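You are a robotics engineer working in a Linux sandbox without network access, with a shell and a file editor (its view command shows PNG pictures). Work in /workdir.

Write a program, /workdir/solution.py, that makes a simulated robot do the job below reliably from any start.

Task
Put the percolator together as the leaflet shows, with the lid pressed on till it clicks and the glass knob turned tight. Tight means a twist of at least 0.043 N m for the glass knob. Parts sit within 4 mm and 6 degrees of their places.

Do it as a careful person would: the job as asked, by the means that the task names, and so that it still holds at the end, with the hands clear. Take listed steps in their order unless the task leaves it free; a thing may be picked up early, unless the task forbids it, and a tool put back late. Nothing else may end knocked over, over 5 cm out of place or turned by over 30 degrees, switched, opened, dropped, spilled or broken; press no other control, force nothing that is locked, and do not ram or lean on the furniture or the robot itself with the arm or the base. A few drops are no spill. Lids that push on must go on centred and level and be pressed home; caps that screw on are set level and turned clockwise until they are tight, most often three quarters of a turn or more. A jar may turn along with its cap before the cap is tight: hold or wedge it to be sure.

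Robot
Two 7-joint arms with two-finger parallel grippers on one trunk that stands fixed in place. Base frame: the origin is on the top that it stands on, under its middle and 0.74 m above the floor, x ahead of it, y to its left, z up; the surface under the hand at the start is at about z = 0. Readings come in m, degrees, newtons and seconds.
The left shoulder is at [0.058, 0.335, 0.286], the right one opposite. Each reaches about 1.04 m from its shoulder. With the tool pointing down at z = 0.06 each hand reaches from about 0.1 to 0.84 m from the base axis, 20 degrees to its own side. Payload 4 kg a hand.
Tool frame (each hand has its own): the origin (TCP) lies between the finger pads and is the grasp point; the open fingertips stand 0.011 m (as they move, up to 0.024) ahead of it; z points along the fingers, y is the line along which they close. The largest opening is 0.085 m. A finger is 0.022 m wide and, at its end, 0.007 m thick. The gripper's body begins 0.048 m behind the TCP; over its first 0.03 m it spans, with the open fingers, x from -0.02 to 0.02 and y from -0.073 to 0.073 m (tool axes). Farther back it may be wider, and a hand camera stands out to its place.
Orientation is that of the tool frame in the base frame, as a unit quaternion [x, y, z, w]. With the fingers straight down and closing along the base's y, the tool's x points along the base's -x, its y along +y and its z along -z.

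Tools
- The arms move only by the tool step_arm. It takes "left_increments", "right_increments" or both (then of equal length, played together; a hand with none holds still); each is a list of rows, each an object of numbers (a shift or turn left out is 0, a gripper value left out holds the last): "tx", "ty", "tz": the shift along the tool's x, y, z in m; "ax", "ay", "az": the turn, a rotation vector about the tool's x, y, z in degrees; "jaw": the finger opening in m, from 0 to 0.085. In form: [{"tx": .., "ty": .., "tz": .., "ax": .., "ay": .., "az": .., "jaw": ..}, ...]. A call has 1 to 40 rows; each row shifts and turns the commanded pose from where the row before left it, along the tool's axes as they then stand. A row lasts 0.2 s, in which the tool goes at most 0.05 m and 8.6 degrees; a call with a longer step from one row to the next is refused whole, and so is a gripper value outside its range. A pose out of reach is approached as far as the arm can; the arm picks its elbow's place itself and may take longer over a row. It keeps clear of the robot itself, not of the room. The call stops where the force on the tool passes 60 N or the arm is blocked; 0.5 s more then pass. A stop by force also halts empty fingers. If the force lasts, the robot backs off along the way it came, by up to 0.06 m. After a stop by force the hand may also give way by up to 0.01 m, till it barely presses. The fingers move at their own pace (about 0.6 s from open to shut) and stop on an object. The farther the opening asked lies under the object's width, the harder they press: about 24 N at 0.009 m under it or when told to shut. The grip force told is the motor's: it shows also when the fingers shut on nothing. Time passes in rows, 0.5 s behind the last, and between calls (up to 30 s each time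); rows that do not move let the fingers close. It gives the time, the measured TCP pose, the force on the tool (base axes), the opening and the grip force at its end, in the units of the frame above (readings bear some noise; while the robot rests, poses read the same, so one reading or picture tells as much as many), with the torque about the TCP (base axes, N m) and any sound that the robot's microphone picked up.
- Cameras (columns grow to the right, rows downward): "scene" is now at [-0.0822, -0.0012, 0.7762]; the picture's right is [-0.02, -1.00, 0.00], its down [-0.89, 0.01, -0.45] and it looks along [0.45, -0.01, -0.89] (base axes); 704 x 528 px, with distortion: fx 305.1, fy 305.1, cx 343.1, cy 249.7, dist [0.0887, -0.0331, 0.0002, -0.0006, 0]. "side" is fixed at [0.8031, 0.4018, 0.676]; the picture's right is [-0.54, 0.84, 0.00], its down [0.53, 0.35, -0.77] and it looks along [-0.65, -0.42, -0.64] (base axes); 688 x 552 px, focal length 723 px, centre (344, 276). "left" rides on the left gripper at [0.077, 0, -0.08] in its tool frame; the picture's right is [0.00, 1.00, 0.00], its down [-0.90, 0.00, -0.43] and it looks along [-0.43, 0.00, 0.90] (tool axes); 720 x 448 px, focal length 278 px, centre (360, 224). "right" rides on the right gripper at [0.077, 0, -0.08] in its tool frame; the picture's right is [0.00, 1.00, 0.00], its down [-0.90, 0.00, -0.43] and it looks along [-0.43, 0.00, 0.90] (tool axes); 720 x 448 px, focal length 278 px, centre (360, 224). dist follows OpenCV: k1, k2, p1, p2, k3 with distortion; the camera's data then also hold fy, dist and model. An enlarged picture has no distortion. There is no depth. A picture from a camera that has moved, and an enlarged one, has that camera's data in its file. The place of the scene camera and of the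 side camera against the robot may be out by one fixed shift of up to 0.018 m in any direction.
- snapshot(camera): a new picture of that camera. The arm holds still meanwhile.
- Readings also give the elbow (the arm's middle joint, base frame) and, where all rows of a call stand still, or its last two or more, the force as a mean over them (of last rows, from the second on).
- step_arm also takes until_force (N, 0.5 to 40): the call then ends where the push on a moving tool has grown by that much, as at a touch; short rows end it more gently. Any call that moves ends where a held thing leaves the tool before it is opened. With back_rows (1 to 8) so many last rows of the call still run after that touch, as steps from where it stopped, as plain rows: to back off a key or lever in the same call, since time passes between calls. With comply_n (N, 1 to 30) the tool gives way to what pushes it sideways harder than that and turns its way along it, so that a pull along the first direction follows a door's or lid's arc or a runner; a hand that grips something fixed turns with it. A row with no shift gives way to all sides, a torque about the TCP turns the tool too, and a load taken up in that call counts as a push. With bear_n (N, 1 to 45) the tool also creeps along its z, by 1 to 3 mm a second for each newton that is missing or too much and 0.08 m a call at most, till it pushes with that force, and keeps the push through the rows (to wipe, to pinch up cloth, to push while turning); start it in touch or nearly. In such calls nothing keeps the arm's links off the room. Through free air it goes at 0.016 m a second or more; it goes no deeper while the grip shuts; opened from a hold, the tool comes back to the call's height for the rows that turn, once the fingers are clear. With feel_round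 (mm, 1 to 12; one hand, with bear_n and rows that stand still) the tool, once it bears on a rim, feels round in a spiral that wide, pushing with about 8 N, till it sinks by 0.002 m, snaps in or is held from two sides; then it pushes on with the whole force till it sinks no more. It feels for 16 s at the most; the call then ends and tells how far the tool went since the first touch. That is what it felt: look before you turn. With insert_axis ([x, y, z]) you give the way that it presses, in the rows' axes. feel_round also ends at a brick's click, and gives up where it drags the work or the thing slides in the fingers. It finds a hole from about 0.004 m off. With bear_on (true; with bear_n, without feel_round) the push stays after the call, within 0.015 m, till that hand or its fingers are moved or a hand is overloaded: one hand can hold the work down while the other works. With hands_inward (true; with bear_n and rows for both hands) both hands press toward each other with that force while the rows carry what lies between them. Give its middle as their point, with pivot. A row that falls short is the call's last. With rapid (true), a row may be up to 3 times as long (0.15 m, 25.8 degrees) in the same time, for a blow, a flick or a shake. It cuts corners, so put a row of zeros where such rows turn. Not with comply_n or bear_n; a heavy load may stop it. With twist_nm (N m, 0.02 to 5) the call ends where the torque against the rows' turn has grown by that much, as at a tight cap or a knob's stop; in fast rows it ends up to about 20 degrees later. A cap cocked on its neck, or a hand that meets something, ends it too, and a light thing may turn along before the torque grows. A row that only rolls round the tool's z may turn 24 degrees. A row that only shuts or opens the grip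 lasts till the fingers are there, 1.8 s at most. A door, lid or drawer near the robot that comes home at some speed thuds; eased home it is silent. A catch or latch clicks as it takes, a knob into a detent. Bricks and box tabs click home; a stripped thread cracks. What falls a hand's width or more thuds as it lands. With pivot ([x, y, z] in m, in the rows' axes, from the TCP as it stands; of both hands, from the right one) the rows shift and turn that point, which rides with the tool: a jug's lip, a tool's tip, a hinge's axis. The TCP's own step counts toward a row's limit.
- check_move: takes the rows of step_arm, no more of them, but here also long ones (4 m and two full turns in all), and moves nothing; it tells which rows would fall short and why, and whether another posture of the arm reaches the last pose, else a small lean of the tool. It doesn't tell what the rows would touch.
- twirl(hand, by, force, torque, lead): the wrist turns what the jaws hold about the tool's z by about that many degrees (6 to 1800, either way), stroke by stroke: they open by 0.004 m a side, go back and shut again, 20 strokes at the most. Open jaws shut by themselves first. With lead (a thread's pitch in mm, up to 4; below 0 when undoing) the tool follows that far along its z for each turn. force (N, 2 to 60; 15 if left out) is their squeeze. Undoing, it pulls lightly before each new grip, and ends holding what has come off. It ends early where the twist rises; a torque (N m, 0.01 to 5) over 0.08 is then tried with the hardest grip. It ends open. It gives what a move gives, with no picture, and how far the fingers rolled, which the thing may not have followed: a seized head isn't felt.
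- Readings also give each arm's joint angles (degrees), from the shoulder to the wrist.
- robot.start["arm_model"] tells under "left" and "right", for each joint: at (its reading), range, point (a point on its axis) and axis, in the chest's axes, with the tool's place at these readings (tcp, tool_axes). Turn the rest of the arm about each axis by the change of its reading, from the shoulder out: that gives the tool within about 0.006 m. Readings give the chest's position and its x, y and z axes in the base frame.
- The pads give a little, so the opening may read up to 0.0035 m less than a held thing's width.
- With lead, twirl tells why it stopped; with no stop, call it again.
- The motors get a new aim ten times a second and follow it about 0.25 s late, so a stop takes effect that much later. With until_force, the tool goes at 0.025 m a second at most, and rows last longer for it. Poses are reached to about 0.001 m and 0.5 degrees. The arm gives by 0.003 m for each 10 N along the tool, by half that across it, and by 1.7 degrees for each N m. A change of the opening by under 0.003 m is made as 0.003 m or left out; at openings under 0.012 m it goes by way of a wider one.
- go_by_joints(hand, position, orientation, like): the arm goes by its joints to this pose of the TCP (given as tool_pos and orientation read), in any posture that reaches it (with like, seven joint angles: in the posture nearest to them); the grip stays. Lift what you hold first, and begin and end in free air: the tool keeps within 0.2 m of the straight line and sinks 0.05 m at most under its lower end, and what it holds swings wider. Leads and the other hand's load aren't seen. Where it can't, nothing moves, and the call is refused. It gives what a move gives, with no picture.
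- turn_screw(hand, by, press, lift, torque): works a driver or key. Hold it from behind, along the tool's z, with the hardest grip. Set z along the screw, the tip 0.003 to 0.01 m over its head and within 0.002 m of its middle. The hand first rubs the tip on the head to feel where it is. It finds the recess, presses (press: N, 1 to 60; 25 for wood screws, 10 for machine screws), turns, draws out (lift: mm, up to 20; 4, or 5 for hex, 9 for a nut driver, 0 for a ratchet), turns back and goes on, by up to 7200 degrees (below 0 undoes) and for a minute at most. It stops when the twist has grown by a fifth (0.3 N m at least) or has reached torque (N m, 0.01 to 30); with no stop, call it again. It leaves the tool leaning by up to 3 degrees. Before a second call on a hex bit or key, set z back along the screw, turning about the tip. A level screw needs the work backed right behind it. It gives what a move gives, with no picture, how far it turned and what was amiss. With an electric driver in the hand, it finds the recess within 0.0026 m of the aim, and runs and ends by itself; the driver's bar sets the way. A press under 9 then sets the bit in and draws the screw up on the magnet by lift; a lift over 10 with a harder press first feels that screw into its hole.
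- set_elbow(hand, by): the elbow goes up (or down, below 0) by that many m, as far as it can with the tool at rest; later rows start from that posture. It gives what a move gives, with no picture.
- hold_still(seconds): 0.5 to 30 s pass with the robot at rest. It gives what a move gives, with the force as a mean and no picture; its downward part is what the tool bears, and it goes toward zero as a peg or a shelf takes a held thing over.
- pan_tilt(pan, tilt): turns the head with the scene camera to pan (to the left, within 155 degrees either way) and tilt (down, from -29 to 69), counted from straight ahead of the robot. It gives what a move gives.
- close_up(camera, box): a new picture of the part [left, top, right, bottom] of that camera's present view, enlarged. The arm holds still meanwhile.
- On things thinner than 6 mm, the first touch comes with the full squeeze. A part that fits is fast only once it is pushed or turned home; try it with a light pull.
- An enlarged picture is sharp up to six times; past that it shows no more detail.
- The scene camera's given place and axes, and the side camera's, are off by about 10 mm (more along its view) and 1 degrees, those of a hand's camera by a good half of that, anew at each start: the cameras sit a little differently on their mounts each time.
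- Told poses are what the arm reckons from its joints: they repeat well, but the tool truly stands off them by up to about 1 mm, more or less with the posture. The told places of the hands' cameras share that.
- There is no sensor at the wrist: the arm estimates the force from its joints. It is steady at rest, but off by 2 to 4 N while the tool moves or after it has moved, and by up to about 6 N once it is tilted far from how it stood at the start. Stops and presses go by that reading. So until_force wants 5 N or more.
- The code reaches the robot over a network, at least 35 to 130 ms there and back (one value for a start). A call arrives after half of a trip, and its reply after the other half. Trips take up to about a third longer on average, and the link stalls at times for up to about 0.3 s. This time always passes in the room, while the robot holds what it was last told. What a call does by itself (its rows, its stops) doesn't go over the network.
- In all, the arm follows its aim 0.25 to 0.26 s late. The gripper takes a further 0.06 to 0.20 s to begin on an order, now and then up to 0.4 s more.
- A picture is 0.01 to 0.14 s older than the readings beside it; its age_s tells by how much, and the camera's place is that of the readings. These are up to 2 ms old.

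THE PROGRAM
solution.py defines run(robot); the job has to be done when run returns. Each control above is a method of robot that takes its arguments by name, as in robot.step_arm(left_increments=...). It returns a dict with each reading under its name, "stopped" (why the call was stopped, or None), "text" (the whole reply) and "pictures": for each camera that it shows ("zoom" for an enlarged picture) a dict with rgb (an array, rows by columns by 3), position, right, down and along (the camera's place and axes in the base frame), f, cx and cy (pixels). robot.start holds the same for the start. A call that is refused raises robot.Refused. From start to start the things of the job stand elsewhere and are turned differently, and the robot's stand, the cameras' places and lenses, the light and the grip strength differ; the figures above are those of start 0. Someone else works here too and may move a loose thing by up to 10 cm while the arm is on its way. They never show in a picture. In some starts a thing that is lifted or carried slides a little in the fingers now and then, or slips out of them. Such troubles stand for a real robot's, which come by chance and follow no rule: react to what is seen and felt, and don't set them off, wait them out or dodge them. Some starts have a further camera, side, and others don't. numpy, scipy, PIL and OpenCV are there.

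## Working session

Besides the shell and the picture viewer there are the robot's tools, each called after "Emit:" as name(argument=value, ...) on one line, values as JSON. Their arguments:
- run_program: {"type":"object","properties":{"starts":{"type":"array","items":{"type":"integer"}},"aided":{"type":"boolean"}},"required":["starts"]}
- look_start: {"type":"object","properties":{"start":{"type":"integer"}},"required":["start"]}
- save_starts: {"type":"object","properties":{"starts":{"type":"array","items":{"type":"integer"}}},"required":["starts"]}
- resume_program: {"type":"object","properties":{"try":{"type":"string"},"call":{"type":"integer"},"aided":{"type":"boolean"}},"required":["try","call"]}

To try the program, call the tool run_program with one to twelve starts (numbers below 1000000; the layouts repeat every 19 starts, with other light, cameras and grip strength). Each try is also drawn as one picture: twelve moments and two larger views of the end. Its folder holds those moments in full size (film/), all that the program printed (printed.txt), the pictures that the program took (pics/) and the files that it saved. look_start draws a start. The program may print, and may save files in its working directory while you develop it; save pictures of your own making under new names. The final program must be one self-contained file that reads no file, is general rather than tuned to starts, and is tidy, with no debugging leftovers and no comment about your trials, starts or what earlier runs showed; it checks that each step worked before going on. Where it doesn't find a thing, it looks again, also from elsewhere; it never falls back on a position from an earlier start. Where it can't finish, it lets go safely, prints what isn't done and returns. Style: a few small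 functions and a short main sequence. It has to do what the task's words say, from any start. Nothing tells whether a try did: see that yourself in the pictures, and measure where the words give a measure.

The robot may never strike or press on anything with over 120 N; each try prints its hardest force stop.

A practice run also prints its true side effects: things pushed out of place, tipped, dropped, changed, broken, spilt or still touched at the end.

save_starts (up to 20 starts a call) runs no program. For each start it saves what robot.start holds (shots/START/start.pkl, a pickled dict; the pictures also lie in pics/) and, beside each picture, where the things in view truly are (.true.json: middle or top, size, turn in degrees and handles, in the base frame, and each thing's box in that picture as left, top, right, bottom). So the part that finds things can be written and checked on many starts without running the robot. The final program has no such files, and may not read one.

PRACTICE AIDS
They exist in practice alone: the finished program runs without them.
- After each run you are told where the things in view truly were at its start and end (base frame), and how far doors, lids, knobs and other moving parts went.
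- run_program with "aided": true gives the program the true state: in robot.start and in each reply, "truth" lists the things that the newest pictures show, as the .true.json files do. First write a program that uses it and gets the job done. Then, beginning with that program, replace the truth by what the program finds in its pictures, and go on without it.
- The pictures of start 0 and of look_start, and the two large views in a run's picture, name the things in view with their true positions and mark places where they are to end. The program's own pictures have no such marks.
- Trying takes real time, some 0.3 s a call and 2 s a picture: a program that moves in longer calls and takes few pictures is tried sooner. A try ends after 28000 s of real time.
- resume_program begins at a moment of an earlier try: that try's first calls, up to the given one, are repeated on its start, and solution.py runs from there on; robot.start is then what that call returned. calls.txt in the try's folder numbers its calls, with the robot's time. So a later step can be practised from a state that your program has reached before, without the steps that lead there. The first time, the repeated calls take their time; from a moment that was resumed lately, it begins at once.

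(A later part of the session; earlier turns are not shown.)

View /workdir/w/a.png

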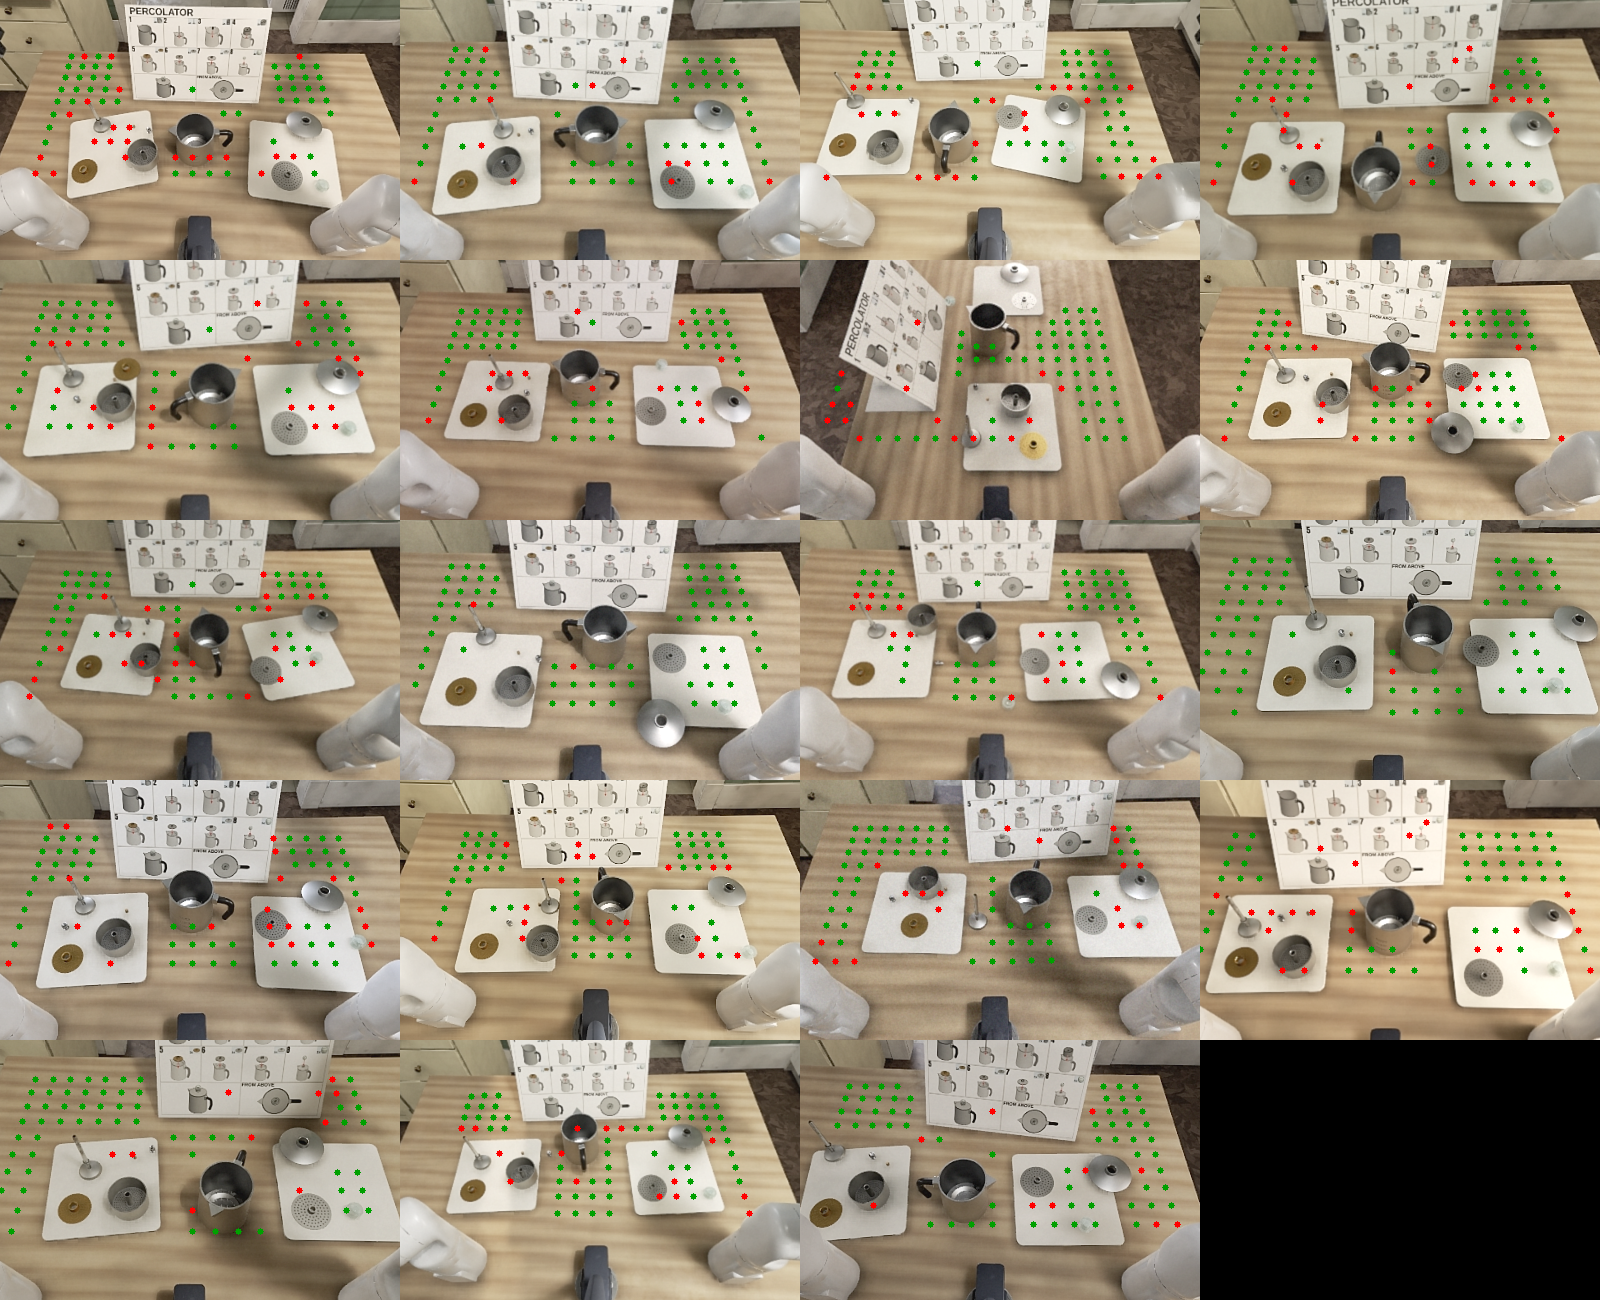

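```bash
cd /workdir && wc -l src/*.py dev/hooks.py && cat src/a_shapes.py src/b_vision.py
```

```text
  219 src/a_shapes.py
  204 src/b_vision.py
  118 src/c_search.py
  181 src/d_arm.py
  157 src/e_plan.py
  377 src/f_task.py
   90 dev/hooks.py
 1346 total
"""Puts the percolator together: pump stem, spring, basket, filter disc, spreader plate, lid, glass knob.

Every part is a body of revolution. It is found by laying its outline over the edges in the pictures,
and the same shapes tell where the hands have room. Lengths are in m and angles in degrees.
"""
from collections import namedtuple
from contextlib import suppress
from copy import copy
from functools import lru_cache, partial
from itertools import pairwise, product

import cv2
import numpy as np
from numpy.linalg import inv, norm
from scipy.optimize import least_squares
from scipy.spatial import KDTree
from scipy.spatial.transform import Rotation

# ---------------------------------------------------------------- shapes

# Half sections as (radius, height) in mm, counterclockwise.
SECTIONS = {
    'pot': [(0, 0), (56, 0), (52.55, 129), (49.55, 129), (52.5, 4), (0, 4)],
    'stem': [(0, 0), (27.1, 0), (24.1, 7), (4.4, 13.5), (4.4, 41), (7.5, 41), (7.5, 44), (4.4, 44), (4.4, 138),
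             (3.5, 142), (2.6, 142), (2.6, 120), (0, 120)],
    'tip': [(2.6, 0), (4.3, 0), (4.4, 8), (3.5, 12), (2.6, 12)],
    'spring': [(5.1, 0), (6.6, 0), (6.7, 3.5), (6.75, 7.1), (6.75, 10.6), (6.7, 14.2), (6.6, 17.7), (5.1, 17.7)],
    'basket': [(5.3, 0), (41, 0), (41.3, 47.4), (42.5, 50), (39.9, 50), (38.5, 4), (6.7, 4), (6.7, 49), (5.5, 49)],
    'filter': [(7.8, 0), (36.1, 0), (36.1, 2), (10.7, 2), (10.7, 16), (7.8, 16)],
    'spreader': [(5.5, 0), (43.1, 0), (43.1, 2), (8.6, 2), (8.6, 14), (5.9, 14)],
    'lid': [(11.3, 15), (45.8, 7), (45.8, 0), (48, 0), (49.4, 7), (53.7, 7), (53.7, 9), (14.9, 18), (14.9, 28),
            (11.3, 28)],
    'knob': [(7, 0), (10.2, 0), (10.4, 8), (16.4, 8), (16.4, 24.2), (12, 31.2), (0, 31.2), (0, 28), (7, 24.2)],
}
# Chains of lines in mm, each with its radius: the pot's spout and handle, and the leaflet's sheet, which faces its -x.
WIRES = {
    'fittings': [(0, [(-51, 16, 129), (-74, 0, 129), (-51, -16, 129)]),
                 (7, [(56, 0, 110), (86, 0, 110), (96, 0, 103), (99, 0, 88), (99, 0, 66), (88, 0, 34)])],
    'leaflet': [(0, [(-96, -210, 3), (-96, 210, 3), (57, 210, 265), (57, -210, 265), (-96, -210, 3)])],
}
# The tilts at which a part can lie on the table.
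RESTS = {'stem': [0, 99], 'spring': [0, 90], 'basket': [0, 88, 180], 'filter': [0, 152, 180], 'spreader': [0, 161, 180],
         'lid': [0, 154, 180], 'knob': [0, 90, 122, 180]}
UP = np.array([0., 0., 1.])
STAR = np.vstack([np.eye(3), -np.eye(3)])


def unit(v):
    return v / (norm(v, axis=-1, keepdims=True) + 1e-12)


def pose(place=(0, 0, 0), yaw=0., pitch=0., roll=0.):
    matrix = np.eye(4)
    for axis, turn in ((2, yaw), (1, pitch), (0, roll)):
        if turn:
            matrix = matrix @ nudge(np.radians(turn) * np.eye(6)[3 + axis])
    matrix[:3, 3] = place
    return matrix


def nudge(change):
    """The pose for a shift (m) and a rotation vector (radians)."""
    matrix = np.eye(4)
    matrix[:3, :3], matrix[:3, 3] = cv2.Rodrigues(np.array(change[3:], float))[0], change[:3]
    return matrix


def carry(matrix, points):
    return np.asarray(points) @ matrix[:3, :3].T + matrix[:3, 3]


def heading(v):
    return np.degrees(np.arctan2(v[1], v[0]))


def wrap(degrees):
    return (degrees + 180) % 360 - 180


def angle(a, b):
    return np.degrees(np.arccos(np.clip(unit(a) @ unit(b), -1, 1)))


def along(corners, gap):
    """Points on a chain of straight lines, and the lines' directions there."""
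    rows = [np.r_[a + t * (b - a), unit(b - a)] for a, b in pairwise(corners)
            for n in [int(norm(b - a) / gap) + 1] for t in (np.arange(n) + .5) / n]
    return np.hsplit(np.array(rows), 2)


def ring(radius, height, count):
    a = np.linspace(0, 2 * np.pi, count, endpoint=False)
    return np.c_[radius * np.cos(a), radius * np.sin(a), height + 0 * a], np.c_[-np.sin(a), np.cos(a), 0 * a]


@lru_cache
def distance_table(name):
    """Signed distance to the section at 4 cells a mm, by height (from -50 mm) and radius."""
    solid = np.zeros((1000, 800), np.uint8)
    for side in (1, -1):
        corners = (np.array(SECTIONS[name]) * [side, 1] + [100, 50]) * 4
        cv2.fillPoly(solid, [np.round(corners * 16).astype(np.int32)], 1, shift=4)
    table = cv2.distanceTransform(1 - solid, cv2.DIST_L2, 5) - cv2.distanceTransform(solid, cv2.DIST_L2, 5)
    return (table[:, 400:] + 1) / 4000


@lru_cache
def shape(name):
    """A thing's section and wires, in m."""
    return (np.reshape(SECTIONS.get(name, []), (-1, 2)) / 1000,
            [(radius / 1000, np.array(corners) / 1000) for radius, corners in WIRES.get(name, [])])


@lru_cache
def skin(name):
    """Points all over a thing's surface."""
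    section, wires = shape(name)
    if name == 'leaflet':
        side = along(np.vstack([wires[0][1][1:3], (0.096, 0, 0.003)]) * [1, 0, 1], 0.012)[0]
        return np.vstack([side + [0, y, 0] for y in np.linspace(-0.21, 0.21, 36)])
    if wires:
        return np.vstack([along(corners, 0.004)[0] + radius * way for radius, corners in wires for way in STAR])
    steps = along(np.vstack([section, section[0]]), 0.008)[0]
    return np.vstack([ring(r, h, int(r / 0.001) + 6)[0] for r, h in np.vstack([section, steps])])


class Thing:
    """A named shape at a pose. Its z is its axis, from the middle of its foot upward."""

    def __init__(self, name, at=np.eye(4), match=0.):
        self.name, self.at, self.match = name, at, match
        self.section, self.wires = shape(name)
        extent = [*self.section] + [(norm(corner[:2]), corner[2]) for _, corners in self.wires for corner in corners]
        self.radius, self.height = np.max(extent, 0)
        self.size = np.hypot(self.radius, self.height / 2)
        self.foot, self.axis = at[:3, 3], at[:3, 2]
        self.middle, self.top = self.foot + self.axis * self.height / 2, self.foot + self.axis * self.height
        self.tilt = angle(self.axis, UP)

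    def moved(self, by):
        return Thing(self.name, by @ self.at, self.match)

    def points(self):
        return carry(self.at, skin(self.name))

    def pieces(self):
        """Convex sets of points that together make up the thing."""
        rings = [ring(r, h, 24)[0] for r, h in self.section]
        pieces = [np.vstack(pair) for pair in pairwise(rings)]
        pieces += [np.vstack(corners + 1.3 * radius * STAR[:, None]) for radius, corners in self.wires]
        return [carry(self.at, piece) for piece in pieces]

    def distance(self, points):
        local = carry(inv(self.at), points)
        row, column = (local[..., 2] + 0.05) * 4000, np.hypot(local[..., 0], local[..., 1]) * 4000
        i, j = np.clip(row, 0, 999), np.minimum(column, 399)
        return distance_table(self.name)[(i + .5).astype(int), (j + .5).astype(int)] + np.hypot(row - i, column - j) / 4000

    def outline(self, eye, gap):
        """Points and directions, in the thing's own frame, of its edges as seen from the eye."""
        eye, glass, lines = carry(inv(self.at), eye), self.name == 'knob', []
        for radius, corners in self.wires:
            points, ways = along(corners, gap / 2)
            lines += [(points + side * unit(np.cross(ways, eye - points)), ways) for side in {radius, -radius}]
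        for (r0, h0), (r, h), (r1, h1) in zip(np.roll(self.section, 1, 0), self.section, np.roll(self.section, -1, 0)):
            if r > 0 and (glass or (r - r0) * (h1 - h) > (h - h0) * (r1 - r)):
                points, ways = ring(r, h, int(2 * np.pi * (r + 0.2 * self.size) / gap))
                out, up = points[:, :2] @ eye[:2] / r - r, eye[2] - h
                facing = (out * (h - h0) > up * (r - r0)) | (out * (h1 - h) > up * (r1 - r))
                lines.append((points[facing], ways[facing]))
            if abs(h1 - h) > 0.003 and r + r1 > 0 and (glass or h1 > h):
                cosine = (r + (r1 - r) / (h1 - h) * (eye[2] - h)) / norm(eye[:2])
                for side in (1, -1) if abs(cosine) < 1 else ():
                    turn = pose(yaw=heading(eye) + side * np.degrees(np.arccos(cosine)))
                    lines.append(along(carry(turn, [(r, 0, h), (r1, 0, h1)]), gap))
        points, ways = map(np.vstack, zip(*lines))
        shown = ~hidden(points, eye, [Thing(self.name)], 2 * self.size)
        return points[shown], ways[shown]


def lying(name, middle, yaw, tilt):
    """A thing with its middle here, tilted toward the yaw."""
    return Thing(name, pose(middle, yaw, tilt) @ pose(-Thing(name).middle))


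def hidden(points, eye, solids, depth=0.16):
    """Which of the points the solids hide from the eye."""
    opaque = [solid for solid in solids if len(solid.section) and solid.name != 'knob']
    if not opaque:
        return np.zeros(len(points), bool)
    rays = points[:, None] + unit(eye - points)[:, None] * np.arange(0.0008, depth, 0.001)[:, None]
    return np.any([solid.distance(rays).min(1) < 0 for solid in opaque], 0)


def fingertip(opening):
    """How far the fingertips stand ahead of the tool's origin."""
    return 0.024 - 9 * (opening / 2 - 0.005) ** 2


class Hand:
    """The gripper, its camera and the wrist as boxes, mirrored in the tool's y."""

    def __init__(self, at, opening):
        self.at = at
        g, t = 500 * opening, 1000 * fingertip(opening)
        self.boxes = np.array([
            [(-11, g, t - 38), (11, g + 7, t)], [(-8, g, t - 40), (8, g + 14, t - 7)],
            [(-19, g, t - 54), (19, g + 19, t - 40)], [(-19, 6, -48), (19, g + 33, t - 52)],
            [(-20, -9, -80), (20, 73, -48)], [(-40, -9, -150), (40, 62, -78)], [(-48, -9, -330), (48, 48, -150)],
            [(30, -9, -120), (98, 20, -84)], [(30, -9, -205), (85, 46, -150)]]) / 1000

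    def distance(self, points):
        local = carry(inv(self.at), points)[..., None, :]
        local[..., 1] = abs(local[..., 1])
        return np.maximum(self.boxes[:, 0] - local, local - self.boxes[:, 1]).max(-1).min(-1)

    def pieces(self):
        corners = np.array([list(product(*box.T)) for box in self.boxes])
        return carry(self.at, np.vstack([corners, corners * [1, -1, 1]]))


# ---------------------------------------------------------------- seeing

FAINT = 1.5e-4  # squared contrast at which an edge counts half
ROUGH = 1e-4  # how far a thing's radius may differ from its shape's


class View:
    """A picture and the place of its camera, put right by the mount's known error."""

    def __init__(self, picture, mount=np.eye(4)):
        self.told = pose(picture['position'])
        self.told[:3, :3] = Rotation.from_matrix(np.c_[picture['right'], picture['down'], picture['along']]).as_matrix()
        self.to_camera = inv(self.told @ mount)
        self.eye = (self.told @ mount)[:3, 3]
        self.f, self.centre = picture['f'], np.array([picture['cx'], picture['cy']]) - 0.5
        self.image = np.sqrt(picture['rgb'].astype(np.float32) / 255 + 0.02)
        self.open, self.fields = np.zeros(self.image.shape[:2], np.uint8), {}
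        self.open[4:-4, 4:-4] = 1

    def cover(self, solids):
        """A copy of the view that takes no notice of where these solids show."""
        view = copy(self)
        view.open = self.open.copy()
        for piece in (piece for solid in solids for piece in solid.pieces()):
            if carry(self.to_camera, piece)[:, 2].min() > 0.01:
                hull = cv2.convexHull(self.project(piece).astype(np.int32))
                cv2.fillConvexPoly(view.open, hull, 0)
                cv2.polylines(view.open, [hull], True, 0, 5)
        return view

    def project(self, points):
        local = carry(self.to_camera, points)
        return local[..., :2] / np.maximum(local[..., 2:], 0.01) * self.f + self.centre

    def pixel(self, point):
        """The size of a pixel at that point."""
        return max(carry(self.to_camera, point)[2], 0.01) / self.f

    def shows(self, points):
        column, row = np.clip(self.project(points), 0, np.array(self.open.shape[::-1]) - 1).astype(int).T
        return self.open[row, column] > 0

    def normals(self, points, ways):
        return unit(self.project(points + 1e-4 * ways) - self.project(points))[:, ::-1] * [1, -1]

    def field(self, blur):
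        """Squared contrast, with the edge's direction as a doubled angle, and the same squashed to 0..1."""
        blur = round(max(blur, 1) * 2) / 2
        if blur not in self.fields:
            smooth = cv2.GaussianBlur(self.image, (0, 0), blur)
            smooth += 1.5 * (smooth - smooth.mean(2, keepdims=True))
            x, y = (cv2.Sobel(smooth, -1, *way, scale=blur / 8) for way in ((1, 0), (0, 1)))
            field = np.dstack([(x * x - y * y).sum(2), (2 * x * y).sum(2)])
            self.fields[blur] = field, field / (norm(field, axis=2, keepdims=True) + FAINT)
        return self.fields[blur]

    def edges(self, points, ways, reach):
        """For each point the edge next to it: its pixel, its normal, its strength (0..1) and its doubt in pixels."""
        size = self.pixel(points.mean(0))
        span, normals = max(reach / size, 1.5), self.normals(points, ways)
        steps = np.linspace(-span, span, 41)
        pixels = self.project(points)[:, None] + normals[:, None] * steps[:, None]
        field = self.field(max(span / 8, 0.00015 / size))[0]
        across = (cv2.remap(field, pixels.astype(np.float32), None, cv2.INTER_CUBIC) * doubled(normals)[:, None]).sum(2)
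        peak = (across[:, 1:-1] > across[:, :-2]) & (across[:, 1:-1] >= across[:, 2:])
        contrast = np.sqrt(np.maximum(across[:, 1:-1], 0)) * peak
        best = (contrast / (contrast + 0.03) * np.exp(-1.5 * (steps[1:-1] / span) ** 2)).argmax(1)
        rows = np.arange(len(points))
        squared = contrast[rows, best] ** 2
        return pixels[rows, best + 1], normals, squared / (squared + FAINT), np.full(len(points), span / 3)

    def agreement(self, points, ways, grain, shifts=np.zeros((1, 3))):
        """For each shift, how well the picture's edges run along these lines: about 0 by chance, 1 at best."""
        field = self.field(grain / self.pixel(points.mean(0)))[1] * self.open[..., None]
        wanted = np.float32(doubled(self.normals(points, ways)).ravel() / len(points))
        points, scores = np.float32(carry(self.to_camera, points)), []
        for moves in np.array_split(np.float32(shifts @ self.to_camera[:3, :3].T), len(shifts) // 5000 + 1):
            x, y, z = (points[:, k] + moves[:, k, None] for k in range(3))
            column, row = (np.float32(self.f) * u / np.maximum(z, 0.01) + np.float32(c) for u, c in zip((x, y), self.centre))
            scores.append(cv2.remap(field, column, row, cv2.INTER_LINEAR).reshape(len(moves), -1) @ wanted)
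        return np.concatenate(scores)

    def marks(self, thing, solids=()):
        """The part of a thing's outline that is in plain view, and its share of what the solids leave free."""
        points, ways = thing.outline(self.eye, thing.size / 22)
        placed = carry(thing.at, points)
        due = ~hidden(placed, self.eye, solids)
        shown = due & self.shows(placed)
        return points[shown], ways[shown], shown.sum() / max(due.sum(), 1)

    def enclosure(self, thing, shifts):
        """For each shift, the agreement along the silhouette and, less so, of the rings inside it, less that just outside."""
        points, ways = thing.outline(self.eye, thing.size / 10)
        points, ways = carry(thing.at, points), ways @ thing.at[:3, :3].T
        pixels = np.float32(self.project(points))
        hull = cv2.convexHull(pixels)
        rim = np.array([cv2.pointPolygonTest(hull, pixel, True) for pixel in pixels.tolist()]) < 1e-4 / self.pixel(thing.middle)
        out = unit(np.cross(ways, self.eye - points))
        out *= np.sign(((points - thing.middle) * out).sum(1, keepdims=True))
        return sum(weight * self.agreement((points + gap * out)[some], ways[some], 0.00015, shifts)
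                   for weight, gap, chosen in ((0.7, 0, rim), (0.35, 0, ~rim), (-0.35, 0.0006, rim), (-0.35, 0.0012, rim))
                   for some in [chosen & self.shows(points)] if some.any()) + np.zeros(len(shifts))

    def evidence(self, thing, solids):
        """The agreement of those of a thing's edges that the solids alone would not show."""
        others = [carry(solid.at, solid.outline(self.eye, 0.001)[0]) for solid in solids]
        others = np.vstack([points[~hidden(points, self.eye, solids)] for points in others])
        points, ways, _ = self.marks(thing, solids)
        points, ways = carry(thing.at, points), ways @ thing.at[:3, :3].T
        own = KDTree(self.project(others)).query(self.project(points))[0] * self.pixel(thing.middle) > 0.0013
        return self.agreement(points[own], ways[own], 0.0003)[0] if own.any() else 0


def doubled(normals):
    return np.c_[normals[:, 0] ** 2 - normals[:, 1] ** 2, 2 * normals[:, 0] * normals[:, 1]]


def fit(thing, views, slack, reach, span=0., solids=(), frame=np.eye(4)):
    """The thing, drawn onto the edges within reach of its outline, with how well it then matches them.

    The slack (three shifts in mm, three turns in degrees) is given in the frame's axes and holds the change back.
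    A second edge close by can trap the outline, so the fit also starts from the best shifts within the span.
    """
    seen = [(view, *view.marks(thing, solids)) for view in views]
    seen = [sight for sight in seen if len(sight[1]) > 15]
    if not seen:
        return Thing(thing.name, thing.at)
    frame = np.c_[frame[:, :3], [*thing.middle, 1]]
    slack = np.r_[np.divide(slack[:3], 1000), np.radians(slack[3:]), ROUGH / thing.radius]
    local = inv(frame) @ thing.at
    if thing.name == 'spring' and views[-1].pixel(thing.middle) < 0.00025 and not solids:
        return fit_coil(thing, views, slack, max(span, 0.003), frame)

    def outlines(change):
        at, swell = frame @ nudge((change * slack)[:6]) @ local, change[6] * slack[6]
        return at, [(view, carry(at, points + swell * (points - UP * thing.height / 2)), ways @ at[:3, :3].T)
                    for view, points, ways, _ in seen]

    def across(change, normals):
        return (np.vstack([view.project(points) for view, points, _ in outlines(change)[1]]) * normals).sum(1)

    def drawn(change):
        for near in np.geomspace(max(reach, 0.0006), 0.0006, 4):
            found = [view.edges(points, ways, near) for view, points, ways in outlines(change)[1]]
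            pixels, normals, strength, doubt = map(np.concatenate, zip(*found))
            lie = across(change, normals)
            slope = np.array([across(change + step, normals) - lie for step in 1e-3 * np.eye(7)]) * 1e3 / doubt
            miss = (lie - (pixels * normals).sum(1)) / doubt
            for _ in range(6):
                weighted = slope * strength / (1 + miss ** 2) / 4
                step = np.linalg.solve(weighted @ slope.T + np.eye(7), weighted @ miss + change)
                change, miss = change - step, miss - step @ slope
        at, lines = outlines(change)
        return Thing(thing.name, at, scores(lines, 0.0003, np.zeros((1, 3)))[0] * min(1, 2 * max(share for *_, share in seen)))

    starts = np.zeros((1, 3))
    if span:
        steps = [np.linspace(-far, far, 2 * min(int(far / 0.0005), 10) + 1) for far in np.minimum(span, 3 * slack[:3])]
        shifts = np.stack(np.meshgrid(*steps), -1).reshape(-1, 3)
        met = scores(outlines(np.zeros(7))[1], max(span / 15, 0.0003), shifts @ frame[:3, :3].T, 150) - 8 * norm(shifts, axis=1)
        starts = np.vstack([starts, peaks(shifts, met, 0.0015, 2)[0]])
    fits = [drawn(np.r_[start / slack[:3].clip(1e-9), np.zeros(4)]) for start in starts]
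    return max(fits, key=lambda other: other.match - 5 * norm(other.middle - thing.middle))


def fit_coil(thing, views, slack, span, frame):
    """Seen from close by, the spring is full of edges that would draw an outline astray. So all poses near it are tried."""
    ray, steps = unit(thing.middle - views[-1].eye), np.arange(-span, span, 0.00025)
    across = unit(np.cross(ray, thing.axis))
    shifts = np.stack(np.meshgrid(steps, steps, np.arange(-0.008, 0.0085, 0.001)), -1).reshape(-1, 3)
    shifts = shifts @ [across, np.cross(ray, across), ray]
    strange = ((shifts @ frame[:3, :3] / slack[:3]) ** 2).sum(1)
    shifts, strange, fits = shifts[strange < 12], strange[strange < 12], []
    for turn in np.arange(-15, 16, 5) if slack[3:6].any() else [0]:
        turned = thing.moved(frame @ nudge(np.r_[0, 0, 0, np.radians(turn) * np.eye(3)[slack[3:6].argmax()]]) @ inv(frame))
        met = np.mean([view.enclosure(turned, shifts) for view in views], 0) - 0.015 * strange - 0.004 * abs(turn)
        fits.append(Thing(thing.name, pose(shifts[met.argmax()]) @ turned.at, met.max()))
    return max(fits, key=lambda other: other.match)


def scores(lines, grain, shifts, most=5000):
    """The agreement over several views, at about so many points in each at most."""
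    return np.average([view.agreement(points[some], ways[some], grain, shifts) for view, points, ways in lines
                       for some in [slice(None, None, len(points) // most + 1)]], 0, [len(line[1]) for line in lines])


def peaks(shifts, met, gap, count):
    """The best shifts that lie this far apart, and their scores."""
    met, chosen = met.copy(), []
    while len(chosen) < count and met.max() > -1:
        chosen.append((shifts[met.argmax()], met.max()))
        met[norm(shifts - chosen[-1][0], axis=1) < gap] = -1
    return list(zip(*chosen))


def scan(view, thing, shifts, grain):
    """The thing at those of the shifts where its outline meets most edges."""
    points, ways = thing.outline(view.eye, thing.size / 8)
    lines = [(view, carry(thing.at, points), ways @ thing.at[:3, :3].T)]
    shifts = shifts[np.argsort(-scores(lines, grain, shifts, 40))[:max(len(shifts) // 30, 50)]]
    return [Thing(thing.name, pose(shift) @ thing.at, score)
            for shift, score in zip(*peaks(shifts, scores(lines, grain, shifts), 2 * grain, 2))]
```

```bash
cd /workdir && cat src/c_search.py src/d_arm.py
```

```text
def apart(things, gap, count):
    """The best matches, leaving out those that repeat a better one."""
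    best = []
    for thing in sorted(things, key=lambda thing: -thing.match):
        if len(best) < count and all(norm(thing.foot - other.foot) + norm(thing.top - other.top) > gap for other in best):
            best.append(thing)
    return best


def rests(name, more={}):
    """The tilts at which a thing can lie still, each with the height of its middle."""
    section = shape(name)[0] - [0, Thing(name).height / 2]
    return [(tilt, (section @ [np.sin(a), -np.cos(a)]).max())
            for tilt in RESTS.get(name, [0]) + more.get(name, []) for a in [np.radians(tilt)]]


def grid(centre, span, step):
    steps = np.arange(-span, span + step / 2, step)
    return np.stack(np.meshgrid(steps + centre[0], steps + centre[1], 0), -1).reshape(-1, 3)


def search(view, name, centre, span, tilts):
    """Candidates for a thing at one of these rests, within the span round the centre."""
    model = Thing(name)
    grain = max(model.size / 25, view.pixel(np.r_[centre[:2], 0]))
    cells = int(span / (0.1 * view.eye[2])) + 1
    found = []
    for cell, (tilt, height) in product(grid(centre, span - span / cells, 2 * span / cells), tilts):
        if view.shows(grid(cell, span / cells, span / cells / 2) + UP * height).any():
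            for yaw in np.linspace(0, 360, int(1.5 * model.size / grain) if 1 < tilt < 179 else 1, endpoint=False):
                thing = lying(name, cell + UP * (0.004 + height), yaw, tilt)
                found += scan(view, thing, grid((0, 0), span / cells, 1.5 * grain), grain)
    return apart(found, 6 * grain, 4)


def spots(view, name, centre, span):
    """Places that are greener (the knob) or more glittering (the spring) than all round them, with a weight up to 1."""
    places, size = grid(centre, span + 0.03, 0.001) + UP * 0.016, Thing(name).size * 1000
    places = places.reshape(round(len(places) ** .5), -1, 3)
    pixels = view.project(places).astype(np.float32)
    top = cv2.remap(view.image, pixels, None, cv2.INTER_LINEAR, borderMode=cv2.BORDER_REPLICATE)
    shown = cv2.remap(view.open, pixels, None, cv2.INTER_NEAREST).astype(np.float32)
    if name == 'knob':
        cue = np.log(top + 0.05) @ np.float32([-0.7, 1, -0.3]) / 0.014
    else:
        cue = np.sqrt(abs(cv2.cornerMinEigenVal(top.mean(2), 5))) / 0.06
    share = cv2.GaussianBlur(shown, (0, 0), 0.3 * size)
    cue = np.where(share > 0.5, cv2.GaussianBlur(cue * shown, (0, 0), 0.3 * size) / (share + 1e-6), -np.inf)
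    around = np.sort([np.roll(cue, step[:2].astype(int), (0, 1)) for step in ring(1.4 * size, 0, 16)[0]], 0)[-2]
    cue = np.where((share > 0.7) & (around > -np.inf), cue - np.maximum(around, -100), 0)
    if name == 'knob':
        cue *= cv2.GaussianBlur(top[..., 1], (0, 0), 0.3 * size) > 0.75 * np.percentile(top[..., 1], 85)
    peaks = (cue == cv2.dilate(cue, np.ones((25, 25)))) & (cue > 0.3)
    return [(min(cue[peaks][k], 1), places[peaks][k]) for k in np.argsort(-cue[peaks])[:3]]


def bare_places(views):
    """Places on the table before the robot, each with a cost that grows with the edges that show round it."""
    def cost(place):
        view = min(views, key=lambda view: norm(view.project(place) - np.array(view.open.shape[::-1]) / 2))
        field = cv2.remap(view.field(2)[0], np.float32(view.project(grid(place, 0.04, 0.002))[None]), None, cv2.INTER_LINEAR)
        return 400 * np.percentile(norm(field, axis=2), 98) ** .5 + 30 * norm(place - [0.35, 0, 0])

    places = np.array(list(product(np.arange(0.2, 0.66, 0.05), np.arange(-0.45, 0.46, 0.05), [0])))
    return sorted(((cost(place), place) for place in places), key=lambda pair: pair[0])[:70]


def refit(thing, views, reach, span):
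    """The fit of a thing at rest. Only wide parts can lean on something, and only lying ones have a heading."""
    lean = 3 if thing.size > 0.03 and thing.name != 'pot' else 0
    return fit(thing, views, (5, 5, 5, lean, lean, 10 if 30 < thing.tilt < 150 else 0), reach, span)


def find(view, name, centre, span, fallen=False):
    """Matches for a thing within the span round the centre; a rest that accounts for fewer edges counts less."""
    if name in ('knob', 'spring'):
        found = [(weight, thing) for weight, place in spots(view, name, centre, span)
                 for tilt in rests(name) for thing in search(view, name, place, Thing(name).size / 3, [tilt])[:2]]
    else:
        found = [(1, thing) for thing in search(view, name, centre, span, rests(name)[:None if fallen else 1])]
    fits = [(weight, refit(thing, [view], thing.size / 30, thing.size / 8)) for weight, thing in found]
    lengths = np.array([len(thing.outline(view.eye, thing.size / 22)[0]) for _, thing in fits])
    return [Thing(name, thing.at, weight * thing.match * (length / lengths.max()) ** .5)
            for (weight, thing), length in zip(fits, lengths)]


def best(things):
    return max(things, key=lambda thing: thing.match, default=None)


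def seen(thing):
    """Whether a match is good enough to go by. The edges of glass are faint."""
    return thing is not None and thing.match > (0.22 if thing.name == 'knob' else 0.35)


def find_fittings(views, pot, solids, yaw=None):
    """The pot's spout and handle, and with them the way that it is turned. A known yaw holds unless they show clearly."""
    def tried(other):
        thing = Thing('fittings', pose(pot.foot, other))
        marks = [(view, *view.marks(thing, [pot, *solids])[:2]) for view in views]
        met = sum(view.agreement(carry(thing.at, points), ways @ thing.at[:3, :3].T, 0.002)[0] * len(points)
                  for view, points, ways in marks if len(points))
        return met / (1 + sum(len(mark[1]) for mark in marks)) ** .5 - 2 * (yaw is not None and abs(wrap(other - yaw)) > 25)

    clearness, rough = max((tried(other), other) for other in range(0, 360, 3))
    if clearness < 3 and yaw is not None:
        return Thing('fittings', pose(pot.foot, yaw))
    return fit(Thing('fittings', pose(pot.foot, rough)), views, (0, 0, 0, 0, 0, 3), 0.003, solids=[pot, *solids])


def find_leaflet(wide, views):
    """The leaflet is tried wherever its printed side would face the wide view."""
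    found = [thing for yaw in range(-120, 121, 4)
             for thing in scan(wide, Thing('leaflet', pose((0.5, 0, 0), yaw)), grid((0, 0), 0.45, 0.01), 0.006)]
    rough = [fit(thing, [wide], (20, 20, 10, 0, 0, 5), 0.02) for thing in apart(found, 0.05, 6)]
    return best(fit(thing, views, (20, 20, 10, 1, 1, 3), 0.01) for thing in rough)


# ---------------------------------------------------------------- arms

DOWN = pose(roll=180)
UPPER_ARM, FOREARM, HAND = 0.421, 0.314, 0.31
CRUISE = 0.22  # height of the tool over the table when it goes about
AT_HOME = [-23, -3, 0, 98, 0, 85, 23]  # the joint angles of a parked arm


class Trouble(Exception):
    """A step did not work."""


class OutOfReach(Trouble):
    """An arm stayed short of where it was sent."""


def tool_pose(place, yaw=0., lean=0., roll=0.):
    """A hand that points down with its camera toward the yaw, and is then leant so that the camera rises."""
    return pose(place, yaw) @ DOWN @ pose(pitch=lean, roll=roll)


def attitude(at):
    """The yaw, lean and roll of a tool pose."""
    return heading(at[:, 0]), 90 - angle(at[:3, 0], UP), heading(-at[2, [2, 1]])


def raised(at, by):
    return pose(UP * by) @ at


def aloft(at, height=CRUISE):
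    return raised(at, max(0, height - at[2, 3]))


def gap_between(a, b):
    """How far two poses lie apart, with a degree counted as 2 mm."""
    return norm(a[:3, 3] - b[:3, 3]) + 0.002 * np.degrees(Rotation.from_matrix(a[:3, :3].T @ b[:3, :3]).magnitude())


def rows_through(poses):
    steps = [inv(a) @ b for a, b in pairwise(poses)]
    rows = [np.r_[step[:3, 3], Rotation.from_matrix(step[:3, :3]).as_rotvec(degrees=True)] for step in steps]
    return [dict(zip(('tx', 'ty', 'tz', 'ax', 'ay', 'az'), row.tolist())) for row in rows]


def room(at, opening, points, held=None):
    """The least distance from the hand, and from what it holds, to any of the points."""
    points = points[norm(points - at[:3, 3] + 0.08 * at[:3, 2], axis=1) < 0.28]
    solids = [Hand(at, opening)] + ([held.moved(at)] if held else [])
    return min(solid.distance(points).min(initial=1) for solid in solids)


def close_up(robot, camera, full, point, radius):
    """An enlarged picture round a point of the camera's full view."""
    size = np.array(full.open.shape[::-1])
    half = np.clip(2 * radius / full.pixel(point) / size[1], 1 / 6, 1) * size / 2
    middle = np.clip(full.project(point), half, size - half)
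    return robot.close_up(camera=camera, box=np.r_[middle - half, middle + half].round().tolist())['pictures']['zoom']


class Arm:
    def __init__(self, robot, name, side):
        self.robot, self.name, self.side = robot, name, side
        self.shoulder = np.array([0.058, 0.335 * side, 0.286])
        self.home = tool_pose((0.33, 0.45 * side, 0.37))
        self.mount, self.held, self.clicked = np.eye(4), None, False
        self.tried = []  # grasps and goals that have not got the present part in
        self.read(robot.start)
        self.first_at, self.first_view = self.at, View(robot.start['pictures'][name])

    def read(self, reply):
        self.at = pose(reply[self.name + '_tool_pos'])
        self.at[:3, :3] = Rotation.from_quat(reply[self.name + '_orientation']).as_matrix()
        self.opening = reply[self.name + '_gripper_width']
        self.joints = np.array(reply[self.name + '_joint angles'])
        self.clicked |= any(sound in line for line in reply['text'].splitlines() if line.startswith('heard')
                            for sound in ('snap', 'click'))

    def wrist(self, at):
        return at[:3, 3] - HAND * at[:3, 2] - self.shoulder

    def strain(self, at):
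        """Grows from 0 toward the limits of reach, and is infinite beyond them."""
        wrist = self.wrist(at)
        span, twist = norm(wrist), abs(wrap(heading(at[:, 0]) - heading(wrist)))
        from_other_arm = np.hypot(wrist[0], wrist[1] + 2 * self.shoulder[1])
        if not 0.27 < span < 0.715 or wrist[0] < 0.03 or twist > 135 or from_other_arm < 0.19:
            return np.inf
        slope = np.arcsin(wrist[2] / span) - np.arccos((span ** 2 + FOREARM ** 2 - UPPER_ARM ** 2) / (2 * span * FOREARM))
        bend = angle(pose(yaw=heading(wrist), pitch=-np.degrees(slope))[:3, 0], at[:3, 2])
        return twist / 40 + 200 * max(0, 0.3 - span, span - 0.68) + max(0, bend - 100) if bend < 112 else np.inf

    def way(self, start, goal, stride):
        """The poses from start to goal, turning the way round that the last joint allows."""
        ends = []
        for at, twist in ((start, -self.side * self.joints[6] * (start is self.at)), (goal, 0)):
            (yaw, lean, roll), ahead = attitude(at), heading(self.wrist(at)) + twist
            ends.append(np.r_[at[:3, 3], ahead + wrap(yaw - ahead), lean, roll])
        change = ends[1] - ends[0]
        count = int(max(norm(change[:3]) / stride, abs(change[3:]).sum() / 7)) + 1
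        return [tool_pose(stance[:3], *stance[3:]) for stance in np.linspace(*ends, count + 1)]

    def step(self, rows, **options):
        """Plays the rows, and tells whether they ran to their end."""
        width = self.opening
        for first in range(0, len(rows), 40):
            reply = self.robot.step_arm(**{self.name + '_increments': rows[first:first + 40]}, **options)
            self.read(reply)
            if self.held and (self.opening < width - 0.004 or 'left the tool' in (reply['stopped'] or '')):
                name, self.held, self.tried = self.held.name, None, []
                raise Trouble(f'the {name} left the fingers')
            if reply['stopped']:
                return False
        return True

    def reaches(self, stops):
        """Whether the robot itself holds that the arm can go through these poses."""
        poses = [self.at]
        for stop in stops:
            way = self.way(poses[-1], stop, 0.04)
            poses += [way[len(way) * k // 4] for k in (1, 2, 3)] + [stop]
        return 'fall short' not in self.robot.check_move(**{self.name + '_increments': rows_through(poses)})['text']

    def move(self, goal, stride=0.04, **options):
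        return self.step(rows_through(self.way(self.at, goal, stride)), **options)

    def go(self, goal):
        for _ in range(3):
            if gap_between(self.at, goal) < 0.008:
                return
            if not self.move(goal):
                raise Trouble(f'the {self.name} arm met something')
        if gap_between(self.at, goal) > 0.02:
            raise OutOfReach(f'the {self.name} arm fell short')

    def lower(self, goal):
        """Goes gently to the goal, or till something is touched."""
        if self.move(goal, 0.005, until_force=8) and gap_between(self.at, goal) > 0.012:
            raise OutOfReach(f'the {self.name} arm fell short')

    def travel(self, goal, points):
        """Up, across at the lowest height that is clear of the points, and down."""
        def legs(height):
            return aloft(self.at, height), aloft(goal, height)

        def clearance(height):
            return min([0.025] + [room(at, self.opening, points, self.held) for at in self.way(*legs(height), 0.02)[1:-1]])

        if gap_between(*legs(1)) > 0.02:
            heights = np.arange(np.clip(goal[2, 3], CRUISE, 0.3), 0.45, 0.04)
            for at in legs(next((z for z in heights if clearance(z) >= 0.025), 0) or max(heights, key=clearance)):
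                self.go(at)
        self.go(goal)

    def park(self, points):
        """Goes home, and there brings the joints back to the middle of their ranges."""
        with suppress(OutOfReach):
            self.travel(self.home, points)
        if abs(self.joints - AT_HOME).max() > 30:
            self.go(aloft(self.at, 0.35))
            turn = Rotation.from_matrix(self.home[:3, :3]).as_quat().tolist()
            self.read(self.robot.go_by_joints(hand=self.name, position=self.home[:3, 3].tolist(), orientation=turn, like=AT_HOME))

    def jaw(self, opening):
        self.held = None
        self.step([{'jaw': min(opening, 0.085)}])

    def look(self, point, radius):
        """A view round the point, with the hand itself left out."""
        picture = close_up(self.robot, self.name, self.first_view, carry(self.first_at @ inv(self.at), point), radius)
        return View(picture, self.mount).cover([Hand(self.at, self.opening)])

    def check_grip(self):
        """Measures where the held part sits in the fingers, in which it may have slid."""
        part = self.held.moved(self.at)
        view = self.look(part.middle, 1.3 * part.size + 0.008)
        part = fit(part, [view], (1.6, 0.5, 3, 0.5, 2, 0), 0.0015, 0.009, frame=self.at)
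        if part.match > 0.3:
            self.held = part.moved(inv(self.at))
```

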